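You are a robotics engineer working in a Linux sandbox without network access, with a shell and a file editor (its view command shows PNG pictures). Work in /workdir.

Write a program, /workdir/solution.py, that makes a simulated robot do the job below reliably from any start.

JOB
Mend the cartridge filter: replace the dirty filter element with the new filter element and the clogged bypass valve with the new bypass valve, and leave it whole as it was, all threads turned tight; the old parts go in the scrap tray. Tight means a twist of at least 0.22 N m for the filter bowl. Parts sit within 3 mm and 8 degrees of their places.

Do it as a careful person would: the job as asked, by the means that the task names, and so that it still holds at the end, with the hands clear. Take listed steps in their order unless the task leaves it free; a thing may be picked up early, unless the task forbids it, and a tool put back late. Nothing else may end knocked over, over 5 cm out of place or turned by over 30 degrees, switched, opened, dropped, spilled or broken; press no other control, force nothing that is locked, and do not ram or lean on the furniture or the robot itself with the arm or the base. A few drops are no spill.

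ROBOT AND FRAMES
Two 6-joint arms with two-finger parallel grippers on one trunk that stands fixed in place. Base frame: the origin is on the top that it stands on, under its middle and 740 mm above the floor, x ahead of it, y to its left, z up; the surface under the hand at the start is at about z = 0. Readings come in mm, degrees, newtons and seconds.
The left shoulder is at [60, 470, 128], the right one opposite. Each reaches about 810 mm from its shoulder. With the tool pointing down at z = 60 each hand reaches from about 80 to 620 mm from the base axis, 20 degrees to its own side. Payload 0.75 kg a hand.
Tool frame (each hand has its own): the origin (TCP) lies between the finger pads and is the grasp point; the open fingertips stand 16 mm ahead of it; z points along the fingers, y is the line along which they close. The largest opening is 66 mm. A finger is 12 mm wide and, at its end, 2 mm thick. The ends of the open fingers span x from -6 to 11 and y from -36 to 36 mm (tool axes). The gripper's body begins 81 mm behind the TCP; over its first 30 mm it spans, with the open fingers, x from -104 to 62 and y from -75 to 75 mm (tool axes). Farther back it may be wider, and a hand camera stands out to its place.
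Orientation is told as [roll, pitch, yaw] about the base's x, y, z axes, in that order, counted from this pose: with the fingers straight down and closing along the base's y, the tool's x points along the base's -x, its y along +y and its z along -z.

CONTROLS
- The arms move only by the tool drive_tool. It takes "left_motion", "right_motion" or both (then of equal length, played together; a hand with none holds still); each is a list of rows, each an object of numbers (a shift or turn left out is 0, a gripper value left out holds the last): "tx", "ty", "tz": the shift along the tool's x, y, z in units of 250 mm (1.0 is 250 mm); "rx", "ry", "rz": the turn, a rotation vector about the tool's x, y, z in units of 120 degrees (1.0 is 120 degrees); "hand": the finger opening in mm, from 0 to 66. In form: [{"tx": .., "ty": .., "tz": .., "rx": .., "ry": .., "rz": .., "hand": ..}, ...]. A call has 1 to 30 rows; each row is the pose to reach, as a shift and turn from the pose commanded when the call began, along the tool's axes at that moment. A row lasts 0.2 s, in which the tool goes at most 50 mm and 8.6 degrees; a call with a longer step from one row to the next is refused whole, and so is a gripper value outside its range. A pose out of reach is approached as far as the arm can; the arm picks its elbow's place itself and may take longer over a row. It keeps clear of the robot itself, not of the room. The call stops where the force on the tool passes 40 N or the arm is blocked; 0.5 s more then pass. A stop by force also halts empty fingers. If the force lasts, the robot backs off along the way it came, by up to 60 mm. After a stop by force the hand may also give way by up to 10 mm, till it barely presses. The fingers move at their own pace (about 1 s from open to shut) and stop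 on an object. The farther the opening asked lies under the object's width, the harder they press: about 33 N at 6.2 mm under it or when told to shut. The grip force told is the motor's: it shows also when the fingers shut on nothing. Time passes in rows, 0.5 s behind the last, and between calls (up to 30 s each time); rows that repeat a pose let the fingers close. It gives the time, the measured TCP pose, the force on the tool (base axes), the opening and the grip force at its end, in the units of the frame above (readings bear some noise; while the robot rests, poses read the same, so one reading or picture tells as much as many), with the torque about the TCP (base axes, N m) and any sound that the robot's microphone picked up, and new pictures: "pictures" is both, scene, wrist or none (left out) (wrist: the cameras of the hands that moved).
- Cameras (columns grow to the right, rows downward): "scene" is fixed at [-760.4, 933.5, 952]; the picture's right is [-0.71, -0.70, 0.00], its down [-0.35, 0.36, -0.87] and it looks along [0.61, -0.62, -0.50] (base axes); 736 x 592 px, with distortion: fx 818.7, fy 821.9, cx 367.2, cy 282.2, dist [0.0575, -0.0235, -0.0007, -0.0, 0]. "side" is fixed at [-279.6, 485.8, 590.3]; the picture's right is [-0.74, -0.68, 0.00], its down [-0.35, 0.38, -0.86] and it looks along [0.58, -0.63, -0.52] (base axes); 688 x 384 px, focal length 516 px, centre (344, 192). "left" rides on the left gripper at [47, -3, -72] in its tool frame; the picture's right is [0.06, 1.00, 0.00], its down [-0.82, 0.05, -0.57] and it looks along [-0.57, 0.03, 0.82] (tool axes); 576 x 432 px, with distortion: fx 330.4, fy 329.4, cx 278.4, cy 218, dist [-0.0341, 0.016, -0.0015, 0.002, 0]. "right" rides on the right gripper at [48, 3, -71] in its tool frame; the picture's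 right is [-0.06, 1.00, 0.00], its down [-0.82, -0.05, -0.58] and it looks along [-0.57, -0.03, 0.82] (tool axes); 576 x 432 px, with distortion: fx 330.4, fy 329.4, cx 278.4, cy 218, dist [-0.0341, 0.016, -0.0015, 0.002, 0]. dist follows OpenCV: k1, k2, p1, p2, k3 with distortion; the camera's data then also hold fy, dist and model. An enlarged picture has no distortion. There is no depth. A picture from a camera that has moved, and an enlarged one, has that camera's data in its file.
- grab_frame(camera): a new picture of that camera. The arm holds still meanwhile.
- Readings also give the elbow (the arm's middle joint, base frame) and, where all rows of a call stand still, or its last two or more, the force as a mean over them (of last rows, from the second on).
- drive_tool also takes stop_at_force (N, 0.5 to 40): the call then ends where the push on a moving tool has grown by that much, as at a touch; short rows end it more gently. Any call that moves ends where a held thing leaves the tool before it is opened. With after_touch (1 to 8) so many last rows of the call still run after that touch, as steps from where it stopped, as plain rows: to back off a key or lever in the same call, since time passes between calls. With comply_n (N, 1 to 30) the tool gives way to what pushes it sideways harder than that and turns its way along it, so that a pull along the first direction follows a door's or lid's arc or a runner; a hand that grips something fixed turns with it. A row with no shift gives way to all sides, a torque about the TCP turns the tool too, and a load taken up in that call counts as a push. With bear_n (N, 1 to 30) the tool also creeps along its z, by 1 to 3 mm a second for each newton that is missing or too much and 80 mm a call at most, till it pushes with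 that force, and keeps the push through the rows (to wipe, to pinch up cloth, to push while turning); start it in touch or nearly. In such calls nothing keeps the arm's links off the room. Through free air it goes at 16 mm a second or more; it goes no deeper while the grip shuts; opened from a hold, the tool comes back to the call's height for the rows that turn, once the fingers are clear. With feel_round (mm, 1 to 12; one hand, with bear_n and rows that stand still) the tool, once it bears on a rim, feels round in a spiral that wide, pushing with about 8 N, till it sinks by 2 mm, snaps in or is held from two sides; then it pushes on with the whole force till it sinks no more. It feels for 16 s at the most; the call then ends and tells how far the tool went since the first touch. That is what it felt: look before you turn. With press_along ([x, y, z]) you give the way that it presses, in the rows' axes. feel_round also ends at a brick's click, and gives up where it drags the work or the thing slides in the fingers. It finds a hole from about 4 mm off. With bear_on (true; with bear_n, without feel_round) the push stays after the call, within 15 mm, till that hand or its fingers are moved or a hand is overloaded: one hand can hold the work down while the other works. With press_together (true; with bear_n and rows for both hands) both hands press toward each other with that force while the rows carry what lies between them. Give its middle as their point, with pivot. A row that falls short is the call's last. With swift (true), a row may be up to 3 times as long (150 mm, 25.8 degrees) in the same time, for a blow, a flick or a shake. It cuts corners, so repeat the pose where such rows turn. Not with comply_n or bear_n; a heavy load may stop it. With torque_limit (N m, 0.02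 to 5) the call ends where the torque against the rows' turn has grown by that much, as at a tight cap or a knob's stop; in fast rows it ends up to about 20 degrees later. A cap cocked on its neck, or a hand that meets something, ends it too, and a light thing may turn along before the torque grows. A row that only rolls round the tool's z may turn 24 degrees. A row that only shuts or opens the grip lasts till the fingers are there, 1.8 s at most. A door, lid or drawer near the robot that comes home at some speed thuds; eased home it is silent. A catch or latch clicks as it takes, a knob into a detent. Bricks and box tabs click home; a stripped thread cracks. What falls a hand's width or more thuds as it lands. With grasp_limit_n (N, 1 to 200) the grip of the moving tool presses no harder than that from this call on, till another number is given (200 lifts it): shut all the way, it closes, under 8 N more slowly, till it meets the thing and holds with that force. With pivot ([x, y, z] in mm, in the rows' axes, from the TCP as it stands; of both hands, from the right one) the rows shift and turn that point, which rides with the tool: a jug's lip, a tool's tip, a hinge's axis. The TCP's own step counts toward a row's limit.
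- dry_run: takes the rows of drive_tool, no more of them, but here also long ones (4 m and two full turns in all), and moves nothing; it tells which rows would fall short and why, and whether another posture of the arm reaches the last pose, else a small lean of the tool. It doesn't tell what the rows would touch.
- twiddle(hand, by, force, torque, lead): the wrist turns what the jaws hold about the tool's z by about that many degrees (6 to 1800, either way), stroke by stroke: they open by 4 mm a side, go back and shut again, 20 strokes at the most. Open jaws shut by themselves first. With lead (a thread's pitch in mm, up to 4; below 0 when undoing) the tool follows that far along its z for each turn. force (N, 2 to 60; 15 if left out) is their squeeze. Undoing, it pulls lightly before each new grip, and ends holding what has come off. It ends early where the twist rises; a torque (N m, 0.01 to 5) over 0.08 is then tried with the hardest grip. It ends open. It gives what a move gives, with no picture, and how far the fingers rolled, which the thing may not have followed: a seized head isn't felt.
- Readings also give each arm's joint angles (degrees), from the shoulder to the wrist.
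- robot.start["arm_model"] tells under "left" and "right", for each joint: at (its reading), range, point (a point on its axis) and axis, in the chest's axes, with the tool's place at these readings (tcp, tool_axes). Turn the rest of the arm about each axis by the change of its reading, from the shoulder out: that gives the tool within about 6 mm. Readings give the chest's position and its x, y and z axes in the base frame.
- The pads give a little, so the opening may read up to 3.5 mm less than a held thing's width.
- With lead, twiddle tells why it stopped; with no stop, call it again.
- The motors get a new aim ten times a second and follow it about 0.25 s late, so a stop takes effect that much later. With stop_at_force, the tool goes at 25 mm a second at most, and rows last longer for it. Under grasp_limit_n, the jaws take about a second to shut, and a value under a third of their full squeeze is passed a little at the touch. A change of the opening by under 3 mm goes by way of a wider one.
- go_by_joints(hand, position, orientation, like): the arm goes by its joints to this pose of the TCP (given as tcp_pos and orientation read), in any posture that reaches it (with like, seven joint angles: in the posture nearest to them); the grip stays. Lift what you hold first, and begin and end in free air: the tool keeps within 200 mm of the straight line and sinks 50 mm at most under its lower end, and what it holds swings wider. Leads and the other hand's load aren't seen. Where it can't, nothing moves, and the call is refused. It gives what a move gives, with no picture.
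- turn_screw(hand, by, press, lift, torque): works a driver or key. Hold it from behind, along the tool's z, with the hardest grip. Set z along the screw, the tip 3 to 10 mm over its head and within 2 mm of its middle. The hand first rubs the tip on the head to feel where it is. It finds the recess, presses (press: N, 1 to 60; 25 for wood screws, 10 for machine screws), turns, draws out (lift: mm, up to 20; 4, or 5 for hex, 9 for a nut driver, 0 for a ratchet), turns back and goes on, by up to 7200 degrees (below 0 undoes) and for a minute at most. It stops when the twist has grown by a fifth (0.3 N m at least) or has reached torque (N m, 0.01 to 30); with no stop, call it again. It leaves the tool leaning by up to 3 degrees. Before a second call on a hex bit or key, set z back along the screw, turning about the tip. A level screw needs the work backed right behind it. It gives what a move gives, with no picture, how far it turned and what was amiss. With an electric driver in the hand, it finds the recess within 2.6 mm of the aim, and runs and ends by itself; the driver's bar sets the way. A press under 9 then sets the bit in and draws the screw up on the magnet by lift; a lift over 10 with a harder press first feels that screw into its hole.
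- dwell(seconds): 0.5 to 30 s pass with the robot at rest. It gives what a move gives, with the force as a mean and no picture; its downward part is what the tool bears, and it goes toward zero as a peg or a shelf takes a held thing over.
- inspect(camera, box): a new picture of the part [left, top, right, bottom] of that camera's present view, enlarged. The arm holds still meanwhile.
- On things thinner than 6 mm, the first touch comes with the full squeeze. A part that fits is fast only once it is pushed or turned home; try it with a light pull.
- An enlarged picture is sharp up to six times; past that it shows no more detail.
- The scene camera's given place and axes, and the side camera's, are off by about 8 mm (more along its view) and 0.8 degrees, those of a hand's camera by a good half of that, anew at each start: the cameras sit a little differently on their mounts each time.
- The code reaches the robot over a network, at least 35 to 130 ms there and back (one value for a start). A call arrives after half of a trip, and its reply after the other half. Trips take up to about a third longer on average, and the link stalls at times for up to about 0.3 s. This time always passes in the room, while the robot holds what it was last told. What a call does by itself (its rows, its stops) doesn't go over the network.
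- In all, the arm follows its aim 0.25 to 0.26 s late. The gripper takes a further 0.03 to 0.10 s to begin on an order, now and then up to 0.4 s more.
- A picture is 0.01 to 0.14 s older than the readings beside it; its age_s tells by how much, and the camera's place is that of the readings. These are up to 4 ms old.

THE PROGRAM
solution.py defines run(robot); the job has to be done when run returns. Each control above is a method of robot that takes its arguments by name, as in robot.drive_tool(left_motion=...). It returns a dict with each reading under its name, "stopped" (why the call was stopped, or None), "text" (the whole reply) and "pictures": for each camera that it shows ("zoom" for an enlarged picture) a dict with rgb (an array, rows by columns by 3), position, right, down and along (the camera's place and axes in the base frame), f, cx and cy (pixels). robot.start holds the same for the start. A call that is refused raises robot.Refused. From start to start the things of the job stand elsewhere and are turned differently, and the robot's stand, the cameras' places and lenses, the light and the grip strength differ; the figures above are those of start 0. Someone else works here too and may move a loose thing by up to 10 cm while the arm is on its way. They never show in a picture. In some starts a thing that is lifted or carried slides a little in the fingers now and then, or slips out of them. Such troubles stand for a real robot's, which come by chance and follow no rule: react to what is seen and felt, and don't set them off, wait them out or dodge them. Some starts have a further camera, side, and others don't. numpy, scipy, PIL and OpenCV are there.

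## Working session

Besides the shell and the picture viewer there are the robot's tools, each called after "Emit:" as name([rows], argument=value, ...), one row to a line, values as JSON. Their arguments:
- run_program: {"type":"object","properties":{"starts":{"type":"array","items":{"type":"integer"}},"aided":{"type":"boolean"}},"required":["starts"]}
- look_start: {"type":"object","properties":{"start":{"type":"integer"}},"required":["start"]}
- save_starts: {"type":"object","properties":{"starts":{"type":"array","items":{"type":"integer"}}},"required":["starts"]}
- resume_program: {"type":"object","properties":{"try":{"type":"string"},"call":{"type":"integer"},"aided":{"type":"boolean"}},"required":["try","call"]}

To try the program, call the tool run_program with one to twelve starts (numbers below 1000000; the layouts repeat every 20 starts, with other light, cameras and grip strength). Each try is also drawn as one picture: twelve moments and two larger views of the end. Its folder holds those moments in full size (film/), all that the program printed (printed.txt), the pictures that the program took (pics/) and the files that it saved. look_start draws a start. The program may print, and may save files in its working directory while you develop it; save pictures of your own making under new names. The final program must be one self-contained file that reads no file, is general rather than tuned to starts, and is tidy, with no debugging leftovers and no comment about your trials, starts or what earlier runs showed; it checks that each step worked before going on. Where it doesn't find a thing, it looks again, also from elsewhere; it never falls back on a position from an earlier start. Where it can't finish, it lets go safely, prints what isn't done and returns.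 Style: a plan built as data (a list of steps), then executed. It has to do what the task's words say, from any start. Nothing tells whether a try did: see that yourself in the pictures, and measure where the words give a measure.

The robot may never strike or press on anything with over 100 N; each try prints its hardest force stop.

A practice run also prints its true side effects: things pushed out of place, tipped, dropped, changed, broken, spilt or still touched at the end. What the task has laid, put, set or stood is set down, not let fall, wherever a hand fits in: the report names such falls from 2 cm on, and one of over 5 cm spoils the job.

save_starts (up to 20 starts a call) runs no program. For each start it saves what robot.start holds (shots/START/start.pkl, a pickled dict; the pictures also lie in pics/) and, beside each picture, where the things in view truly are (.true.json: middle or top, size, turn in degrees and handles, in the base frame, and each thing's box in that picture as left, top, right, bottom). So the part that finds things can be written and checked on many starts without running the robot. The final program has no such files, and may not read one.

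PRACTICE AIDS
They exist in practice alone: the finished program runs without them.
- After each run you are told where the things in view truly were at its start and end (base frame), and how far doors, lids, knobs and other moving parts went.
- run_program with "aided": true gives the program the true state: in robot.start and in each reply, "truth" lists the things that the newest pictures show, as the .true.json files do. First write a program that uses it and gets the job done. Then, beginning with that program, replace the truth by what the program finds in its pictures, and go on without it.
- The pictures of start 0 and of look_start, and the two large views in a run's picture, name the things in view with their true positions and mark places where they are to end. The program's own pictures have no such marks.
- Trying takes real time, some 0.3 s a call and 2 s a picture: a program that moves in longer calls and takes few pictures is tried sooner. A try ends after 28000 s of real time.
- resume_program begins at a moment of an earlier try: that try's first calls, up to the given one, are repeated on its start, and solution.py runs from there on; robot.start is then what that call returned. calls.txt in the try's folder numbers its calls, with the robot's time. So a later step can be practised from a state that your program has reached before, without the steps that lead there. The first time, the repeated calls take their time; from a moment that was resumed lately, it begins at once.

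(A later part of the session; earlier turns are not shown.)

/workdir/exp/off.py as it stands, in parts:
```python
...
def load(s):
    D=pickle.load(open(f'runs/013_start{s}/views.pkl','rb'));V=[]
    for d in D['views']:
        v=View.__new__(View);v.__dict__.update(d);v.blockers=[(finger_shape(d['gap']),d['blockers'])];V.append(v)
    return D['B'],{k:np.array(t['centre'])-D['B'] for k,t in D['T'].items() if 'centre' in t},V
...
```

Emit:
run_program(starts=[112,114,115,116,117,118,119,120], aided=true)

```text
start 112: the program ran to its end; ended at 920 s after 430 calls; force stops 0; side effects: none; picture: runs/021_start112/film.png
truly, at the start (base frame, mm): new filter element middle [204.0, -133.0, 31.0], turned -1.0 degrees; new bypass valve middle [450.0, -122.0, 15.0], turned 64.0 degrees; filter bowl middle [315.0, 38.0, 78.0], turned -90.0 degrees; scrap tray top [325.0, 183.0, 4.0], turned -90.0 degrees; tall wing nut middle [254.0, 316.0, 62.0], turned -90.0 degrees; long-shafted drive gear middle [322.0, -271.0, 39.0], turned -90.0 degrees; scrap tray middle [325.0, 183.0, 15.0], turned -90.0 degrees; pushrod middle [326.0, 311.0, 39.0], turned -90.0 degrees; bronze bush middle [258.0, -271.0, 15.0], turned -90.0 degrees; pushrod middle [326.0, 351.0, 39.0], turned -90.0 degrees; black idler gear middle [322.0, -343.0, 31.0], turned -90.0 degrees; bronze bush middle [258.0, -343.0, 15.0], turned -90.0 degrees; gear housing middle [440.0, -302.0, 9.0], turned -90.0 degrees; oil filler cap middle [254.0, 371.0, 30.0], turned -90.0 degrees; pushrod middle [326.0, 391.0, 39.0], turned -90.0 degrees; tall wing nut middle [254.0, 426.0, 62.0], turned -90.0 degrees
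truly, at the end (base frame, mm): new filter element middle [315.0, 38.0, 57.0], turned -35.0 degrees; new bypass valve middle [315.0, 38.0, 92.0], turned 116.0 degrees; filter bowl middle [315.0, 38.0, 78.0], turned 53.0 degrees; dirty filter element middle [288.0, 179.0, 35.0], turned -90.0 degrees; clogged bypass valve middle [372.0, 191.0, 19.0], turned -62.0 degrees; scrap tray top [325.0, 183.0, 4.0], turned -90.0 degrees; tall wing nut middle [254.0, 426.0, 62.0], turned -90.0 degrees; tall wing nut middle [254.0, 316.0, 62.0], turned -90.0 degrees; pushrod middle [326.0, 431.0, 39.0], turned -90.0 degrees; pushrod middle [326.0, 391.0, 39.0], turned -90.0 degrees; oil filler cap middle [254.0, 371.0, 30.0], turned -90.0 degrees; pushrod middle [326.0, 351.0, 39.0], turned -90.0 degrees; bronze bush middle [258.0, -343.0, 15.0], turned -90.0 degrees; pushrod middle [326.0, 311.0, 39.0], turned -90.0 degrees; black idler gear middle [322.0, -343.0, 31.0], turned -90.0 degrees; clear rocker cover middle [450.0, 418.0, 43.0], turned -90.0 degrees

start 114: the program ran to its end; ended at 902 s after 417 calls; force stops 0; side effects: none; picture: runs/021_start114/film.png
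truly, at the start (base frame, mm): new filter element middle [421.0, -40.0, 31.0], turned -155.0 degrees; new bypass valve middle [157.0, -119.0, 15.0], turned 73.0 degrees; filter bowl middle [315.0, 38.0, 78.0], turned -90.0 degrees; scrap tray top [325.0, 183.0, 4.0], turned -90.0 degrees; tall wing nut middle [254.0, 316.0, 62.0], turned -90.0 degrees; scrap tray middle [325.0, 183.0, 15.0], turned -90.0 degrees; pushrod middle [326.0, 311.0, 39.0], turned -90.0 degrees; pushrod middle [326.0, 351.0, 39.0], turned -90.0 degrees; long-shafted drive gear middle [322.0, -271.0, 39.0], turned -90.0 degrees; bronze bush middle [258.0, -271.0, 15.0], turned -90.0 degrees; oil filler cap middle [254.0, 371.0, 30.0], turned -90.0 degrees; pushrod middle [326.0, 391.0, 39.0], turned -90.0 degrees; tall wing nut middle [254.0, 426.0, 62.0], turned -90.0 degrees; cartridge filter leaflet middle [625.0, 109.0, 133.0], turned -91.0 degrees; pushrod middle [326.0, 431.0, 39.0], turned -90.0 degrees; black idler gear middle [322.0, -343.0, 31.0], turned -90.0 degrees
truly, at the end (base frame, mm): new filter element middle [315.0, 38.0, 57.0], turned -136.0 degrees; new bypass valve middle [315.0, 38.0, 92.0], turned 50.0 degrees; filter bowl middle [315.0, 38.0, 78.0], turned 50.0 degrees; dirty filter element middle [288.0, 182.0, 35.0], turned -69.0 degrees; clogged bypass valve middle [373.0, 191.0, 19.0], turned -31.0 degrees; tall wing nut middle [254.0, 426.0, 62.0], turned -90.0 degrees; tall wing nut middle [254.0, 316.0, 62.0], turned -90.0 degrees; pushrod middle [326.0, 431.0, 39.0], turned -90.0 degrees; oil filler cap middle [254.0, 371.0, 30.0], turned -90.0 degrees; pushrod middle [326.0, 391.0, 39.0], turned -90.0 degrees; black idler gear middle [322.0, -343.0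, 31.0], turned -90.0 degrees; bronze bush middle [258.0, -343.0, 15.0], turned -90.0 degrees; pushrod middle [326.0, 351.0, 39.0], turned -90.0 degrees; pushrod middle [326.0, 311.0, 39.0], turned -90.0 degrees; long-shafted drive gear middle [322.0, -271.0, 39.0], turned -90.0 degrees; bronze bush middle [258.0, -271.0, 15.0], turned -90.0 degrees

start 115: the program ran to its end; ended at 1017 s after 468 calls; force stops 0; side effects: none; picture: runs/021_start115/film.png
truly, at the start (base frame, mm): new filter element middle [347.0, -197.0, 26.0], turned -179.0 degrees; new bypass valve middle [435.0, -12.0, 15.0], turned -121.0 degrees; filter bowl middle [315.0, 38.0, 78.0], turned -90.0 degrees; scrap tray top [325.0, 183.0, 4.0], turned -90.0 degrees; tall wing nut middle [254.0, 316.0, 62.0], turned -90.0 degrees; pushrod middle [326.0, 311.0, 39.0], turned -90.0 degrees; scrap tray middle [325.0, 183.0, 15.0], turned -90.0 degrees; pushrod middle [326.0, 351.0, 39.0], turned -90.0 degrees; oil filler cap middle [254.0, 371.0, 30.0], turned -90.0 degrees; pushrod middle [326.0, 391.0, 39.0], turned -90.0 degrees; long-shafted drive gear middle [322.0, -271.0, 39.0], turned -90.0 degrees; tall wing nut middle [254.0, 426.0, 62.0], turned -90.0 degrees; bronze bush middle [258.0, -271.0, 15.0], turned -90.0 degrees; pushrod middle [326.0, 431.0, 39.0], turned -90.0 degrees; clear rocker cover middle [450.0, 418.0, 43.0], turned -90.0 degrees; black idler gear middle [322.0, -343.0, 31.0], turned -90.0 degrees
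truly, at the end (base frame, mm): new filter element middle [315.0, 37.0, 57.0], turned -166.0 degrees; new bypass valve middle [316.0, 37.0, 92.0], turned -134.0 degrees; filter bowl middle [315.0, 38.0, 78.0], turned -37.0 degrees; dirty filter element middle [289.0, 179.0, 35.0], turned -55.0 degrees; clogged bypass valve middle [374.0, 194.0, 19.0], turned -98.0 degrees; scrap tray top [325.0, 183.0, 4.0], turned -90.0 degrees; tall wing nut middle [254.0, 426.0, 62.0], turned -90.0 degrees; pushrod middle [326.0, 431.0, 39.0], turned -90.0 degrees; pushrod middle [326.0, 391.0, 39.0], turned -90.0 degrees; tall wing nut middle [254.0, 316.0, 62.0], turned -90.0 degrees; oil filler cap middle [254.0, 371.0, 30.0], turned -90.0 degrees; black idler gear middle [322.0, -343.0, 31.0], turned -90.0 degrees; bronze bush middle [258.0, -343.0, 15.0], turned -90.0 degrees; pushrod middle [326.0, 351.0, 39.0], turned -90.0 degrees; long-shafted drive gear middle [322.0, -271.0, 39.0], turned -90.0 degrees; pushrod middle [326.0, 311.0, 39.0], turned -90.0 degrees

start 116: the program ran to its end; ended at 902 s after 420 calls; force stops 0; side effects: none; picture: runs/021_start116/film.png
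truly, at the start (base frame, mm): new filter element middle [383.0, -235.0, 31.0], turned 36.0 degrees; new bypass valve middle [408.0, -85.0, 15.0], turned 60.0 degrees; filter bowl middle [315.0, -12.0, 78.0], turned -90.0 degrees; scrap tray top [325.0, 133.0, 4.0], turned -90.0 degrees; tall wing nut middle [254.0, 266.0, 62.0], turned -90.0 degrees; scrap tray middle [325.0, 133.0, 15.0], turned -90.0 degrees; long-shafted drive gear middle [322.0, -321.0, 39.0], turned -90.0 degrees; pushrod middle [326.0, 261.0, 39.0], turned -90.0 degrees; bronze bush middle [258.0, -321.0, 15.0], turned -90.0 degrees; pushrod middle [326.0, 301.0, 39.0], turned -90.0 degrees; oil filler cap middle [254.0, 321.0, 30.0], turned -90.0 degrees; black idler gear middle [322.0, -393.0, 31.0], turned -90.0 degrees; pushrod middle [326.0, 341.0, 39.0], turned -90.0 degrees; cartridge filter leaflet middle [567.0, 21.0, 133.0], turned -90.0 degrees; bronze bush middle [258.0, -393.0, 15.0], turned -90.0 degrees; tall wing nut middle [254.0, 376.0, 62.0], turned -90.0 degrees
truly, at the end (base frame, mm): new filter element middle [315.0, -12.0, 57.0], turned 55.0 degrees; new bypass valve middle [315.0, -12.0, 92.0], turned -50.0 degrees; filter bowl middle [315.0, -12.0, 78.0], turned 91.0 degrees; dirty filter element middle [288.0, 127.0, 35.0], turned -102.0 degrees; clogged bypass valve middle [376.0, 143.0, 19.0], turned -45.0 degrees; scrap tray top [325.0, 133.0, 4.0], turned -90.0 degrees; tall wing nut middle [254.0, 376.0, 62.0], turned -90.0 degrees; black idler gear middle [322.0, -393.0, 31.0], turned -90.0 degrees; long-shafted drive gear middle [322.0, -321.0, 39.0], turned -90.0 degrees; bronze bush middle [258.0, -393.0, 15.0], turned -90.0 degrees; oil filler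 cap middle [254.0, 321.0, 30.0], turned -90.0 degrees; bronze bush middle [258.0, -321.0, 15.0], turned -90.0 degrees; tall wing nut middle [254.0, 266.0, 62.0], turned -90.0 degrees; gear housing middle [440.0, -352.0, 9.0], turned -90.0 degrees; pump cover middle [440.0, -497.0, 6.0], turned -90.0 degrees; pushrod middle [326.0, 301.0, 39.0], turned -90.0 degrees

start 117: the program ran to its end; ended at 872 s after 413 calls; force stops 0; side effects: none; picture: runs/021_start117/film.png
truly, at the start (base frame, mm): new filter element middle [271.0, -243.0, 31.0], turned 13.0 degrees; new bypass valve middle [152.0, -112.0, 15.0], turned -50.0 degrees; filter bowl middle [315.0, -12.0, 78.0], turned -90.0 degrees; scrap tray top [325.0, 132.0, 4.0], turned -90.0 degrees; tall wing nut middle [254.0, 265.0, 62.0], turned -90.0 degrees; scrap tray middle [325.0, 132.0, 15.0], turned -90.0 degrees; pushrod middle [326.0, 260.0, 39.0], turned -90.0 degrees; long-shafted drive gear middle [322.0, -321.0, 39.0], turned -90.0 degrees; pushrod middle [326.0, 300.0, 39.0], turned -90.0 degrees; bronze bush middle [258.0, -321.0, 15.0], turned -90.0 degrees; oil filler cap middle [254.0, 321.0, 30.0], turned -90.0 degrees; pushrod middle [326.0, 340.0, 39.0], turned -90.0 degrees; tall wing nut middle [254.0, 375.0, 62.0], turned -90.0 degrees; black idler gear middle [322.0, -393.0, 31.0], turned -90.0 degrees; bronze bush middle [258.0, -393.0, 15.0], turned -90.0 degrees; gear housing middle [440.0, -352.0, 9.0], turned -90.0 degrees
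truly, at the end (base frame, mm): new filter element middle [315.0, -12.0, 57.0], turned -25.0 degrees; new bypass valve middle [315.0, -12.0, 92.0], turned -55.0 degrees; filter bowl middle [315.0, -12.0, 78.0], turned -44.0 degrees; dirty filter element middle [367.0, 131.0, 35.0], turned -69.0 degrees; clogged bypass valve middle [278.0, 142.0, 19.0], turned -68.0 degrees; scrap tray top [325.0, 132.0, 4.0], turned -90.0 degrees; tall wing nut middle [254.0, 375.0, 62.0], turned -90.0 degrees; pushrod middle [326.0, 380.0, 39.0], turned -90.0 degrees; black idler gear middle [322.0, -393.0, 31.0], turned -90.0 degrees; bronze bush middle [258.0, -393.0, 15.0], turned -90.0 degrees; pushrod middle [326.0, 340.0, 39.0], turned -90.0 degrees; long-shafted drive gear middle [322.0, -321.0, 39.0], turned -90.0 degrees; tall wing nut middle [254.0, 265.0, 62.0], turned -90.0 degrees; oil filler cap middle [254.0, 321.0, 30.0], turned -90.0 degrees; bronze bush middle [258.0, -321.0, 15.0], turned -90.0 degrees; pushrod middle [326.0, 300.0, 39.0], turned -90.0 degrees

start 118: the program ran to its end; ended at 922 s after 424 calls; force stops 0; side effects: none; picture: runs/021_start118/film.png
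truly, at the start (base frame, mm): new filter element middle [211.0, -63.0, 31.0], turned -84.0 degrees; new bypass valve middle [403.0, -11.0, 15.0], turned -85.0 degrees; filter bowl middle [315.0, -62.0, 78.0], turned -90.0 degrees; scrap tray top [325.0, 83.0, 4.0], turned -90.0 degrees; tall wing nut middle [254.0, 216.0, 62.0], turned -90.0 degrees; scrap tray middle [325.0, 83.0, 15.0], turned -90.0 degrees; pushrod middle [326.0, 211.0, 39.0], turned -90.0 degrees; pushrod middle [326.0, 251.0, 39.0], turned -90.0 degrees; long-shafted drive gear middle [322.0, -371.0, 39.0], turned -90.0 degrees; oil filler cap middle [254.0, 271.0, 30.0], turned -90.0 degrees; pushrod middle [326.0, 291.0, 39.0], turned -90.0 degrees; tall wing nut middle [254.0, 326.0, 62.0], turned -90.0 degrees; cartridge filter leaflet middle [596.0, -20.0, 133.0], turned -90.0 degrees; pushrod middle [326.0, 331.0, 39.0], turned -90.0 degrees; black idler gear middle [322.0, -443.0, 31.0], turned -90.0 degrees; gear housing middle [440.0, -402.0, 9.0], turned -90.0 degrees
truly, at the end (base frame, mm): new filter element middle [315.0, -62.0, 57.0], turned -112.0 degrees; new bypass valve middle [315.0, -62.0, 92.0], turned -16.0 degrees; filter bowl middle [315.0, -62.0, 78.0], turned 64.0 degrees; dirty filter element middle [369.0, 86.0, 35.0], turned -74.0 degrees; clogged bypass valve middle [273.0, 98.0, 19.0], turned -72.0 degrees; scrap tray top [325.0, 83.0, 4.0], turned -90.0 degrees; tall wing nut middle [254.0, 326.0, 62.0], turned -90.0 degrees; black idler gear middle [322.0, -443.0, 31.0], turned -90.0 degrees; bronze bush middle [258.0, -443.0, 15.0], turned -90.0 degrees; pushrod middle [326.0, 331.0, 39.0], turned -90.0 degrees; long-shafted drive gear middle [322.0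, -371.0, 39.0], turned -90.0 degrees; bronze bush middle [258.0, -371.0, 15.0], turned -90.0 degrees; pushrod middle [326.0, 291.0, 39.0], turned -90.0 degrees; oil filler cap middle [254.0, 271.0, 30.0], turned -90.0 degrees; tall wing nut middle [254.0, 216.0, 62.0], turned -90.0 degrees; pushrod middle [326.0, 251.0, 39.0], turned -90.0 degrees

start 119: the program ran to its end; ended at 866 s after 409 calls; force stops 0; side effects: none; picture: runs/021_start119/film.png
truly, at the start (base frame, mm): new filter element middle [236.0, -174.0, 31.0], turned 102.0 degrees; new bypass valve middle [365.0, -187.0, 15.0], turned 35.0 degrees; filter bowl middle [315.0, 38.0, 78.0], turned -90.0 degrees; scrap tray top [325.0, 183.0, 4.0], turned -90.0 degrees; long-shafted drive gear middle [322.0, -271.0, 39.0], turned -90.0 degrees; bronze bush middle [258.0, -271.0, 15.0], turned -90.0 degrees; tall wing nut middle [254.0, 316.0, 62.0], turned -90.0 degrees; scrap tray middle [325.0, 183.0, 15.0], turned -90.0 degrees; black idler gear middle [322.0, -343.0, 31.0], turned -90.0 degrees; bronze bush middle [258.0, -343.0, 15.0], turned -90.0 degrees; pushrod middle [326.0, 311.0, 39.0], turned -90.0 degrees; gear housing middle [440.0, -302.0, 9.0], turned -90.0 degrees; pushrod middle [326.0, 351.0, 39.0], turned -90.0 degrees; cartridge filter leaflet middle [567.0, 31.0, 133.0], turned -82.0 degrees; oil filler cap middle [254.0, 371.0, 30.0], turned -90.0 degrees; tall wing nut middle [254.0, 426.0, 62.0], turned -90.0 degrees
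truly, at the end (base frame, mm): new filter element middle [315.0, 38.0, 57.0], turned 87.0 degrees; new bypass valve middle [315.0, 38.0, 92.0], turned 151.0 degrees; filter bowl middle [315.0, 38.0, 78.0], turned 48.0 degrees; dirty filter element middle [289.0, 181.0, 35.0], turned -97.0 degrees; clogged bypass valve middle [377.0, 190.0, 19.0], turned -56.0 degrees; scrap tray top [325.0, 183.0, 4.0], turned -90.0 degrees; tall wing nut middle [254.0, 316.0, 62.0], turned -90.0 degrees; oil filler cap middle [254.0, 371.0, 30.0], turned -90.0 degrees; black idler gear middle [322.0, -343.0, 31.0], turned -90.0 degrees; bronze bush middle [258.0, -343.0, 15.0], turned -90.0 degrees; pushrod middle [326.0, 351.0, 39.0], turned -90.0 degrees; pushrod middle [326.0, 311.0, 39.0], turned -90.0 degrees; long-shafted drive gear middle [322.0, -271.0, 39.0], turned -90.0 degrees; bronze bush middle [258.0, -271.0, 15.0], turned -90.0 degrees; dowel pin middle [260.0, -660.0, 25.0], turned -90.0 degrees; cover screw middle [320.0, -660.0, 24.0], turned -90.0 degrees

start 120: the program ran to its end; ended at 910 s after 416 calls; force stops 0; side effects: none; picture: runs/021_start120/film.png
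truly, at the start (base frame, mm): new filter element middle [409.0, 33.0, 31.0], turned 11.0 degrees; new bypass valve middle [205.0, -206.0, 15.0], turned 15.0 degrees; filter bowl middle [315.0, 38.0, 78.0], turned -90.0 degrees; scrap tray top [325.0, 182.0, 4.0], turned -90.0 degrees; tall wing nut middle [254.0, 315.0, 62.0], turned -90.0 degrees; long-shafted drive gear middle [322.0, -271.0, 39.0], turned -90.0 degrees; bronze bush middle [258.0, -271.0, 15.0], turned -90.0 degrees; pushrod middle [326.0, 310.0, 39.0], turned -90.0 degrees; scrap tray middle [325.0, 182.0, 15.0], turned -90.0 degrees; pushrod middle [326.0, 350.0, 39.0], turned -90.0 degrees; black idler gear middle [322.0, -343.0, 31.0], turned -90.0 degrees; gear housing middle [440.0, -302.0, 9.0], turned -90.0 degrees; bronze bush middle [258.0, -343.0, 15.0], turned -90.0 degrees; oil filler cap middle [254.0, 371.0, 30.0], turned -90.0 degrees; pushrod middle [326.0, 390.0, 39.0], turned -90.0 degrees; tall wing nut middle [254.0, 425.0, 62.0], turned -90.0 degrees
truly, at the end (base frame, mm): new filter element middle [315.0, 38.0, 57.0], turned 7.0 degrees; new bypass valve middle [315.0, 38.0, 92.0], turned 48.0 degrees; filter bowl middle [315.0, 38.0, 78.0], turned -14.0 degrees; dirty filter element middle [291.0, 180.0, 35.0], turned -16.0 degrees; clogged bypass valve middle [376.0, 194.0, 19.0], turned -66.0 degrees; scrap tray top [325.0, 182.0, 4.0], turned -90.0 degrees; tall wing nut middle [254.0, 425.0, 62.0], turned -90.0 degrees; tall wing nut middle [254.0, 315.0, 62.0], turned -90.0 degrees; pushrod middle [326.0, 430.0, 39.0], turned -90.0 degrees; pushrod middle [326.0, 390.0, 39.0], turned -90.0 degrees; oil filler cap middle [254.0, 371.0, 30.0], turned -90.0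 degrees; pushrod middle [326.0, 350.0, 39.0], turned -90.0 degrees; pushrod middle [326.0, 310.0, 39.0], turned -90.0 degrees; bronze bush middle [258.0, -343.0, 15.0], turned -90.0 degrees; black idler gear middle [322.0, -343.0, 31.0], turned -90.0 degrees; clear rocker cover middle [450.0, 417.0, 43.0], turned -90.0 degrees
```

```bash
cd /workdir && cat src/*.py > good_v3.py; M=14 W=170 python3 sm.py 8
```

```text
== runs/021_start112
[283] sank
[404] let_go [-0 -0.5 133.3] z[0.1 -0.7] [4.2 -7.2 -0.6] Mz 0.44 33.8
[415] search scrap tray [0.90 [12 144 14] 1, 0.27 [-60 143 17] 3]
[428] STEP stand_clear () t 911.6 real 708
== runs/021_start117
[58] search new valve [0.71 [-164 -100 16] 3, 0.71 [-164 -100 16] 3]
[387] let_go [1.5 -0.3 132.3] z[-0.1 0 ] [2.8 1.5 0.5] Mz 0.6 34.2
[398] examine scrap tray right True [0.92] best 0.92 [12.5 144.7 14.7] tilt 0 ERR [2.5 0.7 -0.3] truetilt 0
[411] STEP stand_clear () t 863.0 real 704
== runs/021_start114
[6] search head [0.72 [330 26 69] 4, 0.17 [267 -270 63] 3]
[57] search new valve [0.65 [-158 -157 19] 2, 0.10 [265 -157 14] 104]
[277] sank
[392] let_go [0.3 -0.2 138.2] z[0.1 -0.5] [-3 3.8 0.4] Mz 0.61 34.0
[416] STEP stand_clear () t 897.1 real 713
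== runs/021_start116
[15] TROUBLE there is no clear way for the left hand [find_filter, look_at, travel]
[152] hold [-0.1 -0.6 2.7 0.1 -0.8 0 ] [-176.9 -178.2 98.5] tilt 0 ERR [0.1 -0.2 2.5] truetilt 0 was [-0.5 0.5 -0.2] truetilt 0
[395] let_go [-0.6 0.5 136 ] z[0.5 0.3] [1.6 0.6 -0.7] Mz 0.75 33.8
[419] STEP stand_clear () t 896.0 real 684
== runs/021_start119
[52] search parts rack [0.74 [-8 -135 14] 1, 0.38 [-15 294 16] 1]
[227] sank
[384] let_go [-0.4 0.2 133.3] z[-0.2 0.2] [-1.6 1.4 -0.2] Mz 0.45 33.8
[408] STEP stand_clear () t 860.0 real 669
== runs/021_start115
[52] search new element [0.67 [30 -235 28] 92, 0.66 [30 -235 28] 92]
[52] search new valve [0.59 [120 -49 16] 3, 0.45 [124 -674 15] 61]
[62] examine new element right True [0.78] best 0.78 [31.8 -235 26.8] tilt 90 ERR [-0.2 -0 0.8] truetilt 90
[62] leg new element right -60 [31.7 -223.6 34 ] z[0.4 -28.8] -> [-218.7 -98 42.4] z[-49.6 0 ] Surface 0
[277] sank
[279] sank
[281] sank
[314] sank
[444] let_go [-0.3 0.4 135.4] z[-0.1 -0.1] [1.4 -4.7 5.6] Mz 0.45 34.0
[467] STEP stand_clear () t 1010.6 real 756
== runs/021_start120
[53] search new valve [0.73 [-111 -243 14] 1]
[59] search new valve [0.45 [-109 -244 15] 2, 0.38 [132 -677 14] 86]
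[63] search new valve [0.17 [-143 -310 15] 61, 0.03 [-140 -306 19] 61]
[63] examine new valve right False [0.0] best 0.17 [-110.6 -243.4 14.9] tilt 0 ERR [37.4 69.6 -0.1] truetilt 0
[63] examine new valve right False [0.0] best 0.17 [-110.6 -243.4 14.9] tilt 0 ERR [37.4 69.6 -0.1] truetilt 0
[65] search new valve []
[67] search new valve [0.96 [-146 -313 12] 3, 0.94 [-148 -313 17] 4]
[71] search new valve [0.81 [-149 -313 16] 2, 0.28 [-148 -317 15] 82]
[255] >> drive_tool None [the left tool went since the first touch: [-0.3, 0.5, -0.8]]
[280] sank
[391] let_go [-1 0.4 133.3] z[0 -0.1] [1.1 -1.7 0 ] Mz 0.46 33.8
[415] STEP stand_clear () t 905.1 real 711
== runs/021_start118
[223] TROUBLE the new element has moved [bring, pick]
[227] search new element [0.98 [-155 -55 31] 1, 0.42 [28 133 37] 90]
[398] let_go [0.8 -0.3 131.7] z[0.1 -0.2] [1.1 -0.4 0.5] Mz 0.52 33.8
[422] STEP stand_clear () t 912.6 real 719
```

View /workdir/runs/021_start115/film.png

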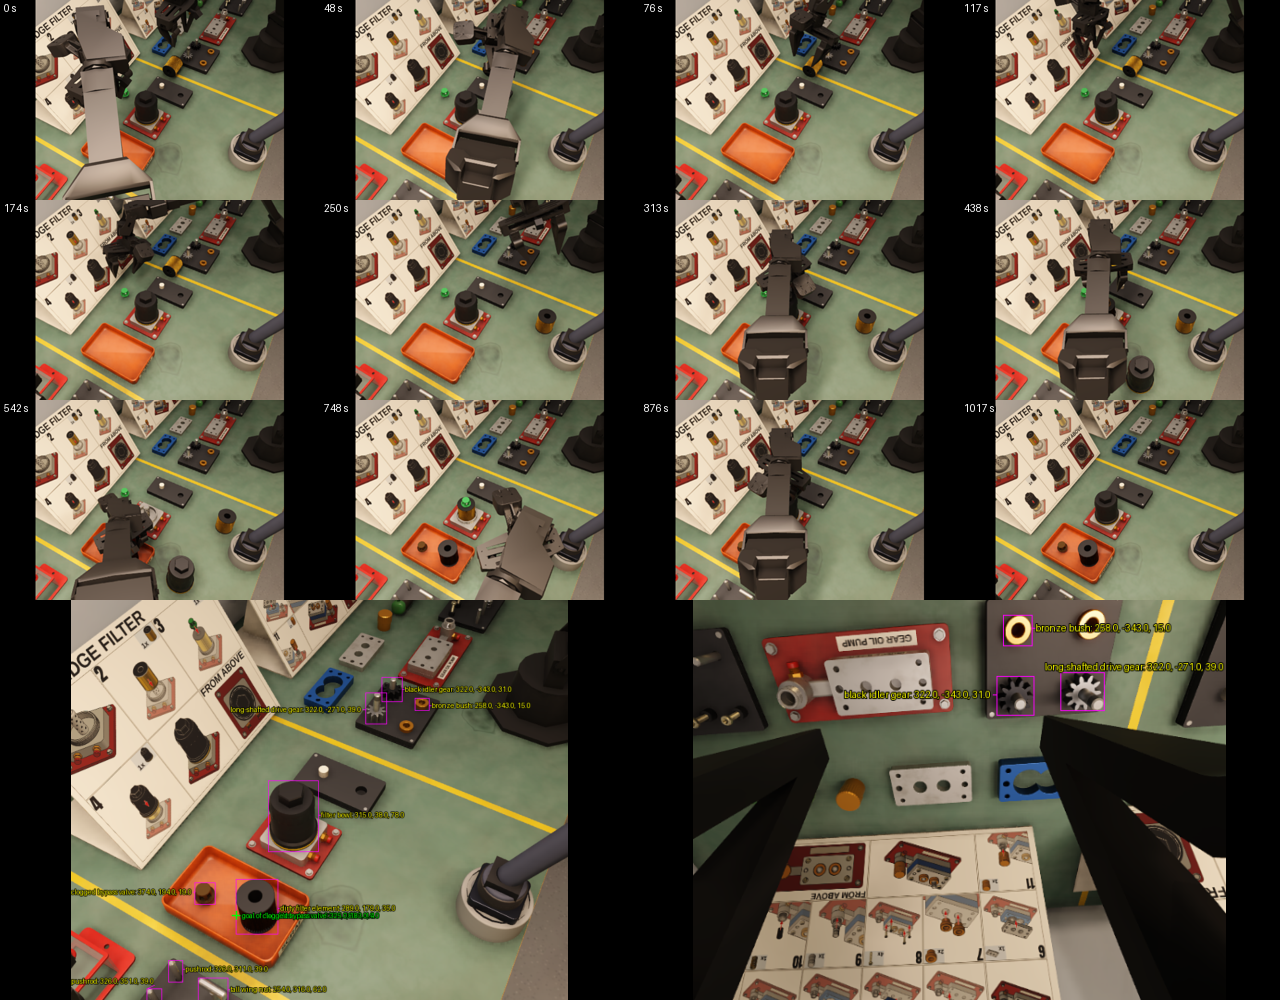

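```bash
cd /workdir && cat exp/lg.py; grep -n "pinch\|stroke" runs/021_start114/dbg.txt | tail -16; python3 exp/lg.py runs/021_start114 left 368 394
```

```text
import pickle,sys,numpy as np
np.set_printoptions(precision=1,suppress=True,linewidth=220)
L=pickle.load(open(sys.argv[1]+'/log.pkl','rb'));s=sys.argv[2]
for i in range(int(sys.argv[3]),min(len(L),int(sys.argv[4]))):
    n,k,r=L[i]
    if n in('dry_run','inspect','grab_frame'): continue
    m=k.get(s+'_motion',[{}]);l=m[-1]
    print(i,n[:5],len(m),np.array([l.get(a,0)*250 for a in('tx','ty','tz')]+[l.get(a,0)*120 for a in('rx','ry','rz')]),m[0].get('hand',''),'t',r['time'],r[s+'_tcp_pos'],r[s+'_joint angles'],r[s+'_wrist_force'],r[s+'_finger_gap'])
21:[121]   stroke 8.37 False -0.04 [-0.3  1.8  0.3] [  0.3  -0.2 139.8] z[-0.3  0. ]
22:[128]   pinch [ -0.6  -0.3 138.7] z[ 0. -0.] 34.0 seen 0.94 [ 1.5 -3.2  0.1]
32:[165]   pinch [  0.5   0.5 109.7] z[-0.1  0.2] 20.8 seen 0.78 [ 2.6 -2.7  1. ]
41:[202]   pinch [ 1.2 -0.4 78.6] z[ 0.1 -0.1] 52.4 seen 0.95 [ 0.   1.  -0.8]
49:[236]   pinch [105.  -77.9  52.5] z[11.2  9.9] 51.2 seen 1.0 [-2.9 -3.9 -0.2]
56:[270]   pinch [-158.  -158.6   33.7] z[ 2.1 14.8] 20.4 seen 0.86 [-1.   1.1  0.2]
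64:[297]   pinch [-178.2  104.6  107.1] z[ 0.2 -0.1] 35.2 seen 0.91 [-0.3 -0.1 -0.1]
70:[334]   pinch [  0.4   1.6 140.9] z[0.1 0.4] 34.0 seen 0.83 [ 1.2 -2.5 -0.1]
71:[337]   stroke 5.57 False 0.04 [-1.4  2.2  1.6] [ -0.6   0.6 138.9] z[-0.3  0. ]
72:[345]   pinch [  0.4   0.7 139.2] z[0.1 0. ] 34.0 seen 0.83 [-0.3  1.   0.4]
73:[348]   stroke 3.48 False 0.07 [1.  0.5 4.2] [  0.1  -0.  136.9] z[-0.2 -0. ]
74:[357]   pinch [  0.4   0.4 134.8] z[ 0.  -0.1] 34.0 seen 0.83 [-1.6  3.3 -0.9]
75:[360]   stroke 1.41 False 0.05 [-1.2  1.2  0.8] [  0.3   0.  132.8] z[0.1 0.4]
76:[368]   pinch [  0.6   0.7 133.6] z[-0.1  0.1] 34.0 seen 0.83 [-0.8  0.1 -0.4]
78:[370]   stroke 0.0 True -0.22 [ 1.6 -2.6  3.4] [ -0.   -0.5 132.4] z[ 0.1 -0.2]
79:[382]   pinch [  0.3   0.1 138.3] z[ 0.1 -0.2] 34.4 seen 0.83 [ 0.4 -0.7  0.1]
368 drive 1 [0. 0. 0. 0. 0. 0.] 0.0 t 810.6 [315.0, 33.1, 130.8] [60.9, 30.5, 0.0, 64.5, -2.9, 84.1, 145.6] [-0.8, 0.1, -0.4] 34.0
369 drive 4 [ 0.4  0.3  3.   0.2 -0.2 -0. ]  t 812.0 [315.0, 33.1, 130.8] [60.9, 30.5, 0.0, 64.5, -2.9, 84.1, 145.6] [1.1, -2.1, 2.3] 34.0
370 drive 30 [   0.     0.    -0.    -0.     0.  -122.7]  t 820.5 [314.3, 31.9, 129.6] [61.0, 30.5, 0.0, 64.8, -3.0, 83.5, -57.2] [1.6, -2.6, 3.4] 34.0
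371 drive 1 [ -0.4   1.9 -13.5  -1.4  -0.9  -0.1]  t 821.3 [314.2, 31.8, 129.7] [61.0, 30.5, 0.0, 64.8, -3.0, 83.5, -56.9] [1.7, -2.6, -7.2] 34.0
372 drive 1 [0. 0. 0. 0. 0. 0.] 55.800000000000004 t 822.3 [314.6, 31.6, 130.8] [61.0, 30.3, 0.0, 64.8, -3.0, 83.5, -55.5] [0.8, -1.4, -1.5] 56.0
373 drive 4 [ 1.1  0.7 -1.3  0.7  0.3 -1.9]  t 823.7 [314.5, 31.1, 136.3] [61.0, 30.3, 0.0, 63.8, -3.0, 84.4, -54.2] [-0.9, 1.3, -3.2] 56.0
374 drive 4 [  0.   0.   0.  -0.   0. -60.]  t 825.1 [314.7, 30.9, 138.4] [61.0, 30.3, 0.0, 63.4, -2.9, 84.8, 6.0] [2.4, -5.0, 0.3] 56.0
375 drive 4 [ 2.   1.1  9.3 -0.3  0.6 -0.2]  t 826.5 [314.8, 31.5, 134.1] [61.0, 30.2, 0.0, 64.3, -2.9, 84.0, 6.2] [2.4, -5.0, 0.6] 56.0
376 drive 4 [ 1.5 -1.   2.3 -0.1  0.6  0.3]  t 827.9 [314.7, 33.4, 132.5] [61.0, 30.2, 0.0, 64.6, -3.1, 84.0, 6.7] [2.4, -2.9, 1.4] 56.0
377 drive 4 [-3.  -3.  -1.8  0.4 -0.7  0.4]  t 829.3 [314.6, 31.6, 134.4] [61.0, 30.2, 0.0, 64.2, -2.8, 84.0, 6.2] [-3.0, 5.7, -2.0] 56.0
378 drive 4 [ 2.5  0.9  4.5 -0.4  0.7  0.1]  t 830.7 [314.7, 32.3, 132.8] [61.0, 30.2, 0.0, 64.5, -3.0, 83.9, 6.3] [0.4, -1.6, 1.0] 56.0
379 drive 4 [ 1.6 -0.8  1.   0.2  0.6  0.1]  t 832.1 [313.8, 33.1, 132.4] [61.0, 30.2, 0.0, 64.6, -2.8, 84.1, 5.9] [1.8, -2.7, 1.0] 56.0
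380 drive 4 [-3.9  0.6 -1.9 -0.2 -0.9 -0.3]  t 833.4 [314.0, 32.6, 133.1] [61.0, 30.3, 0.0, 64.4, -2.8, 84.1, 5.9] [-4.3, 6.4, -1.8] 56.0
381 drive 1 [ 1.8  1.3 -5.9  0.2 -0.2  0. ]  t 834.2 [314.3, 32.4, 135.5] [61.0, 30.3, 0.0, 64.0, -2.8, 84.6, 5.9] [-2.8, 4.4, -2.3] 56.0
382 drive 1 [0. 0. 0. 0. 0. 0.] 0.0 t 835.4 [314.7, 32.5, 135.5] [60.9, 30.3, 0.0, 64.0, -2.9, 84.6, 5.8] [0.4, -0.7, 0.1] 34.4
383 drive 2 [0.  0.  0.  0.  0.  2.5]  t 836.4 [314.8, 32.3, 135.5] [60.9, 30.3, 0.0, 64.0, -2.9, 84.5, 4.9] [1.9, -3.1, 2.2] 34.0
384 drive 2 [ 0.   0.   0.  -0.  -0.   2.5]  t 837.4 [314.8, 32.2, 135.5] [60.9, 30.2, 0.0, 64.0, -2.9, 84.5, 2.9] [2.6, -3.7, 3.6] 34.0
385 drive 2 [ 0.   0.   0.  -0.  -0.   2.5]  t 838.3 [314.8, 32.2, 135.5] [60.9, 30.2, 0.0, 64.0, -2.9, 84.4, 0.5] [2.2, -4.6, 3.8] 34.0
386 drive 2 [ 0.   0.   0.  -0.   0.   2.5]  t 839.3 [314.8, 32.2, 135.4] [60.9, 30.1, 0.0, 64.2, -2.9, 84.2, -1.8] [3.3, -6.8, 5.6] 34.0
387 drive 2 [ 0.   0.   0.  -0.   0.   2.5]  t 840.3 [314.8, 32.2, 135.5] [60.9, 30.1, 0.0, 64.2, -2.8, 84.2, -3.8] [-3.3, 5.0, -0.6] 34.0
388 drive 2 [ 0.   0.   0.  -0.  -0.   2.5]  t 841.3 [314.8, 32.1, 135.4] [60.9, 30.1, 0.0, 64.2, -2.9, 84.2, -6.2] [3.1, -7.3, 4.6] 34.0
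389 drive 2 [ 0.   0.   0.  -0.  -0.   2.5]  t 842.2 [314.7, 32.2, 135.4] [60.9, 30.1, 0.0, 64.2, -2.9, 84.2, -8.5] [-1.0, 0.9, 0.9] 34.0
390 drive 2 [ 0.   0.   0.  -0.   0.   2.5]  t 843.2 [314.7, 32.2, 135.4] [60.9, 30.1, 0.0, 64.2, -2.9, 84.2, -11.2] [-0.9, 1.2, 0.4] 34.0
391 drive 2 [0.  0.  0.  0.  0.  2.5]  t 844.2 [314.7, 32.2, 135.4] [60.9, 30.1, 0.0, 64.2, -2.9, 84.2, -13.5] [-0.6, -0.4, -0.1] 34.0
392 drive 2 [ 0.   0.   0.  -0.  -0.   2.5]  t 845.1 [314.6, 32.2, 135.4] [60.9, 30.1, 0.0, 64.2, -2.9, 84.2, -14.6] [-3.0, 3.8, 0.4] 34.0
393 drive 1 [-0.5  0.6 -2.3 -0.1 -0.2 -4.6]  t 845.9 [314.6, 32.2, 135.4] [60.9, 30.1, 0.0, 64.2, -2.9, 84.2, -14.6] [-1.3, 1.5, -1.3] 34.0
```

```bash
cd /workdir && head -12 runs/021_start116/dbg.txt; cat exp/rp.py
```

```text
[0] STEP find_filter () t 0.0 real 0
[6]   search filter head ['0.84 [275. -39.  74.] 4', '0.33 [ 489. -194.   66.] 1']
[15] TROUBLE there is no clear way for the left hand ['run', 'run', 'attempt', 'find_filter', 'look_at', 'travel']
[22]   search filter head ['0.96 [287. -35.  76.] 6', '0.32 [ 474. -176.   64.] 3']
[50] STEP survey (('scrap tray', 'new filter element', 'new bypass valve'),) t 134.4 real 121
[70]   search scrap tray ['0.97 [ 11. 145.  13.] 1', '0.11 [ 91. 181.  12.] 4']
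[70]   search parts rack ['0.96 [ -10. -135.   16.] 1', '0.51 [ -12. -318.   15.] 1']
[70]   search new filter element ['0.91 [  68. -223.   32.] 0', '0.41 [  -7. -306.   26.] 92']
[70]   search new bypass valve ['0.75 [ 93. -72.  16.] 1', '0.75 [ 93. -72.  16.] 1']
[70] STEP bring ('new bypass valve',) t 170.2 real 222
[77] examine new bypass valve right True [0.92] best 0.92 [ 92.5 -72.8  14.9] tilt 0 ERR [-0.5  0.2 -0.1] truetilt 0
[77] STEP bring ('new filter element',) t 211.4 real 240
# replay a logged run offline: exec(open('exp/rp.py').read()); m=replay('runs/014_start0', upto)
import glob,pickle,sys,time,os
REPLAY=True
def _src(d,own):
    if own: return open(d+'/solution.py').read()
    return ''.join(open(f).read() for f in sorted(glob.glob('src/*.py'))+['exp/dev.py','exp/hooks.py'])
class End(BaseException): pass
class Fake:
    class Refused(Exception): pass
    def __init__(s,d,upto):
        s.L=pickle.load(open(d+'/log.pkl','rb'));s.i=0;s.upto=min(upto,len(s.L)-1);s.start=s.un(s.L[0][2])
    def un(s,r):
        import cv2
        r=dict(r);r['pictures']={c:{k:(v if k!='rgb' else cv2.imdecode(v,1)[...,::-1]) for k,v in p.items()} for c,p in r['pictures'].items()};return r
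    def __getattr__(s,n):
        def f(**k):
            s.i+=1
            if s.i>s.upto: raise End()
            if s.L[s.i][0]!=n: print('diverged at',s.i);raise End()
            return s.un(s.L[s.i][2])
        return f
VIEWS={}
def prepare(d,own=True):
    exec(compile(_src(d,own),'sol','exec'),globals())
    _wrap(Workplace,'snap',None,lambda r,m:VIEWS.__setitem__(len(_LOG)-1,r))
def replay(d,upto=10**6):
    try: run(Fake(d,upto))
    except End: pass
    return _M[0]
def crop(v,P,half,size=170,img=None):
    c=v.project(P);h=v.f*half/length(P-v.eye);k=size/2/h
    return cv2.warpAffine(v.rgb if img is None else img,np.array([[k,0,size/2-k*c[0]],[0,k,size/2-k*c[1]]]),(size,size),flags=cv2.INTER_CUBIC)
def over(v,solids,frame,P,half,size=300,others=(),gain=1):
    c=v.project(P);h=v.f*half/length(P-v.eye);k=size/2/h;im=crop(v,P,half,size)
    if gain!=1: im=(255*(im/255.)**(1/gain)).astype(np.uint8)
    pts,nm=v.edges_of(solids,frame,others)
    if len(pts):
        px=v.project(carry(frame,pts));q,cl=v.nearest_edges(px,nm,2)
        for p,e,c_ in zip(px,q,cl):
            ok=abs(((p-e)**2).sum())<1 and c_>0.05
            cv2.circle(im,tuple(((p-c)*k+size/2).round().astype(int).tolist()),1,(0,255,255) if ok else (255,0,0),-1)
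    return im
def sheet(T,n,name='v/m.png'):
    T=list(T)+[T[0]*0]*(-len(T)%n);cv2.imwrite(name,np.vstack([np.hstack(T[i:i+n]) for i in range(0,len(T),n)])[...,::-1])
```

```bash
cd /workdir && cat > exp/tq.py <<'EOF'
import pickle,sys,glob,re,numpy as np
np.set_printoptions(precision=2,suppress=True,linewidth=250)
for d in sorted(sum((glob.glob(a) for a in sys.argv[1:]),[])):
    L=pickle.load(open(d+'/log.pkl','rb'))
    idx=[i for i,(n,k,r) in enumerate(L) if 'torque_limit' in k]
    if not idx: continue
    s='left' if 'left_motion' in L[idx[-1]][1] else 'right'
    drag=[L[i][2][s+'_moment'][2] for i in idx]
    seq=[i for i in range(idx[-1],len(L)) if len(L[i][1].get(s+'_motion',[]))==2 and abs(L[i][1][s+'_motion'][-1]['rz']*120-2.5)<.1]
    j=[L[i][2][s+'_joint angles'][-1] for i in [seq[0]-1]+seq]
    print(d[5:],s[0],np.array(drag),'|',' '.join(f"{L[i][2][s+'_moment'][2]:.2f}" for i in seq),'| turned',round(abs(j[-1]-j[0]),1),'last',np.abs(np.diff(j))[-2:],L[seq[-1]][2][s+'_finger_gap'])
EOF
python3 exp/tq.py 'runs/019_*' 'runs/02[01]_*'
```

```text
019_start21 l [ 0.05  0.05  0.02  0.04  0.05  0.05 -0.32] | -0.03 0.32 0.39 0.39 0.47 | turned 6.9 last [2.2 2.2] 33.8
019_start30 r [ 0.05  0.03  0.06  0.    0.03  0.06 -0.32] | 0.04 0.31 0.34 0.40 0.46 | turned 8.0 last [2.5 2.5] 34.2
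019_start44 l [ 0.02  0.05  0.06  0.07  0.05  0.13 -0.43] | -0.09 0.31 0.46 | turned 1.6 last [0.1 1.6] 33.8
019_start71 r [ 0.07  0.07  0.13  0.05  0.03  0.07 -0.28] | 0.10 0.31 0.32 0.33 0.42 0.40 0.42 0.41 0.67 | turned 16.1 last [2.4 1. ] 34.0
020_start102 r [ 0.11  0.03  0.06  0.1   0.06  0.05 -0.33] | 0.34 0.39 0.43 0.45 | turned 6.7 last [2.2 2.3] 33.8
020_start103 l [ 0.05  0.06  0.05  0.05  0.09  0.05 -0.31] | 0.29 0.29 0.33 0.42 0.42 0.44 | turned 12.0 last [2.  2.7] 34.0
020_start105 r [ 0.02  0.06  0.08  0.07  0.1   0.06 -0.27] | 0.26 0.32 0.31 0.35 0.39 0.42 0.44 0.44 0.66 | turned 18.1 last [2.3 1.1] 33.9
020_start106 r [ 0.01  0.05  0.1   0.06  0.05  0.07 -0.29] | 0.21 0.23 0.38 0.35 0.35 0.45 | turned 11.9 last [2.2 2.1] 34.0
020_start107 l [ 0.07  0.07  0.08  0.02  0.07  0.06 -0.27] | 0.18 0.26 0.33 0.36 0.40 0.38 0.43 0.46 | turned 16.5 last [2.6 2.2] 33.9
020_start108 l [ 0.05  0.04  0.04  0.02  0.05  0.05 -0.34] | 0.28 0.31 0.41 0.42 0.43 | turned 9.7 last [2.  2.8] 34.0
020_start109 l [0.02 0.05 0.06 0.05 0.03 0.04 0.04] | 0.21 0.27 0.28 0.33 0.36 0.45 | turned 12.5 last [2.  2.6] 34.0
020_start113 l [ 0.05  0.11  0.07  0.05  0.06  0.06 -0.26] | 0.19 0.28 0.31 0.32 0.38 0.40 0.44 0.36 0.48 | turned 18.8 last [2.8 1.9] 34.0
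021_start112 l [ 0.06  0.05  0.05  0.09  0.07  0.03 -0.3 ] | 0.18 0.34 0.35 0.44 | turned 6.9 last [2.3 2.3] 33.8
021_start114 l [ 0.07  0.04  0.06  0.07  0.01  0.05 -0.22] | 0.27 0.25 0.29 0.34 0.36 0.43 0.42 0.42 0.40 0.61 | turned 20.4 last [2.3 1.1] 34.0
021_start115 l [ 0.05  0.05  0.07  0.06  0.05  0.06 -0.26] | 0.23 0.28 0.34 0.36 0.45 | turned 9.8 last [2.  2.5] 34.0
021_start116 r [ 0.07  0.03  0.03  0.09  0.05  0.07 -0.34] | 0.24 0.36 0.36 0.40 0.44 0.41 0.43 0.75 | turned 15.2 last [2.7 0.8] 33.8
021_start117 r [ 0.05  0.06  0.06  0.08  0.11  0.09 -0.28] | 0.22 0.29 0.30 0.37 0.41 0.45 0.41 0.43 0.60 | turned 18.3 last [2.3 1.6] 34.2
021_start118 r [ 0.03  0.09  0.08  0.05  0.04  0.06 -0.33] | 0.26 0.39 0.38 0.44 0.44 0.41 0.52 | turned 14.1 last [2.7 1.5] 33.8
021_start119 l [ 0.05  0.06  0.05  0.09  0.1   0.06 -0.28] | 0.29 0.30 0.37 0.37 0.44 0.44 0.45 | turned 15.0 last [2.6 2.6] 33.8
021_start120 l [ 0.06  0.05  0.06  0.07  0.05  0.07 -0.29] | 0.29 0.34 0.37 0.36 0.43 0.44 0.46 | turned 14.3 last [2.4 2.4] 33.8
```

```bash
cd /workdir && grep -l "left the tool" runs/*/dbg.txt; for d in $(grep -l "left the tool" runs/0{19,20}*/dbg.txt); do echo == $d; grep -B3 -A5 "left the tool" $d | cut -c1-230 | head -14; done
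```

```text
runs/006_start7/dbg.txt
runs/007_start7/dbg.txt
runs/019_start44/dbg.txt
runs/020_start108/dbg.txt
== runs/019_start44/dbg.txt
[227] examine scrap tray left True [0.95] best 0.95 [ 10.3 144.9  14.7] tilt 0 ERR [ 0.3 -0.1 -0.3] truetilt 0
[227] leg dirty filter element left 0 [ 0.2 -0.7 78. ] z[-0.  0.] -> [-27.1 143.5  56. ] z[0. 0.] Surface 4
[234]   pinch [-0.7  0.1 78. ] z[-0.1  0.3] 51.5 seen 0.95 [-0.6  0.5  0.3]
[235]   >> drive_tool stopped in row 10 (left hand): the held thing left the tool; the commanded pose is now the measured one ['stopped in row 10 (left hand): the held thing left the tool; the commanded pose is now the measured on
[235] TROUBLE stopped in row 10 (left hand): the held thing left the tool; the commanded pose is now the measured one ['run', 'attempt', 'bring', 'pick', 'draw_out', 'go']
[239] examine dirty filter element left True [0.92] best 0.92 [-0.4  0.1 57. ] tilt 0 ERR [-0.4  0.1  0. ] truetilt 0
[239] leg dirty filter element left 0 [-0.1 -0.9 78. ] z[ 0. -0.] -> [-27.5 143.1  56. ] z[0. 0.] Surface 4
[243] examine scrap tray left True [0.82] best 0.82 [  9.9 143.1  14.7] tilt 0 ERR [-0.1 -1.9 -0.3] truetilt 0
[243] leg dirty filter element left 0 [ 0.6 -0.2 78. ] z[ 0. -0.] -> [-27.1 141.5  56. ] z[0. 0.] Surface 4
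[255]   pinch [ 0.6 -0.  78.4] z[0. 0.] 51.7 seen 0.92 [-0.3  0.1 -0.7]
== runs/020_start108/dbg.txt
[289] examine filter bowl left True [0.73] best 0.73 [-203.7   24.    52. ] tilt 0 ERR [-0.7  0.  -0. ] truetilt 0
[289] leg filter bowl left 0 [-203.3   23.1  106.5] z[-0. -0.] -> [  0.5  -0.9 140. ] z[0. 0.] Seat 33.5
[295]   pinch [-203.1   23.6  106.6] z[0.3 0.3] 35.0 seen 0.65 [-0.9  1.3  0.1]
[297]   >> drive_tool stopped in row 7 (left hand): the held thing left the tool; the commanded pose is now the measured one ['stopped in row 7 (left hand): the held thing left the tool; the commanded pose is now the measured one'
[297] TROUBLE stopped in row 7 (left hand): the held thing left the tool; the commanded pose is now the measured one ['attempt', 'bring', 'insert', 'hover', 'travel', 'go']
[301]   search filter bowl ['0.59 [-237.   28.   52.] 0', '0.05 [-508.   49.   36.] 93']
[305]   search filter bowl ['0.63 [-238.   28.   51.] 2', '0.10 [-285. -130.   36.] 92']
[305] examine filter bowl left True [0.64] best 0.64 [-236.6   27.9   52. ] tilt 0 ERR [ 0.4 -0.1 -0. ] truetilt 0
[305] examine filter bowl left True [0.64] best 0.64 [-236.6   27.9   52. ] tilt 0 ERR [ 0.4 -0.1 -0. ] truetilt 0
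[305] leg filter bowl left 0 [-237.4   27.3  106.5] z[-0. -0.] -> [  0.5  -0.9 140. ] z[0. 0.] Seat 33.5
```

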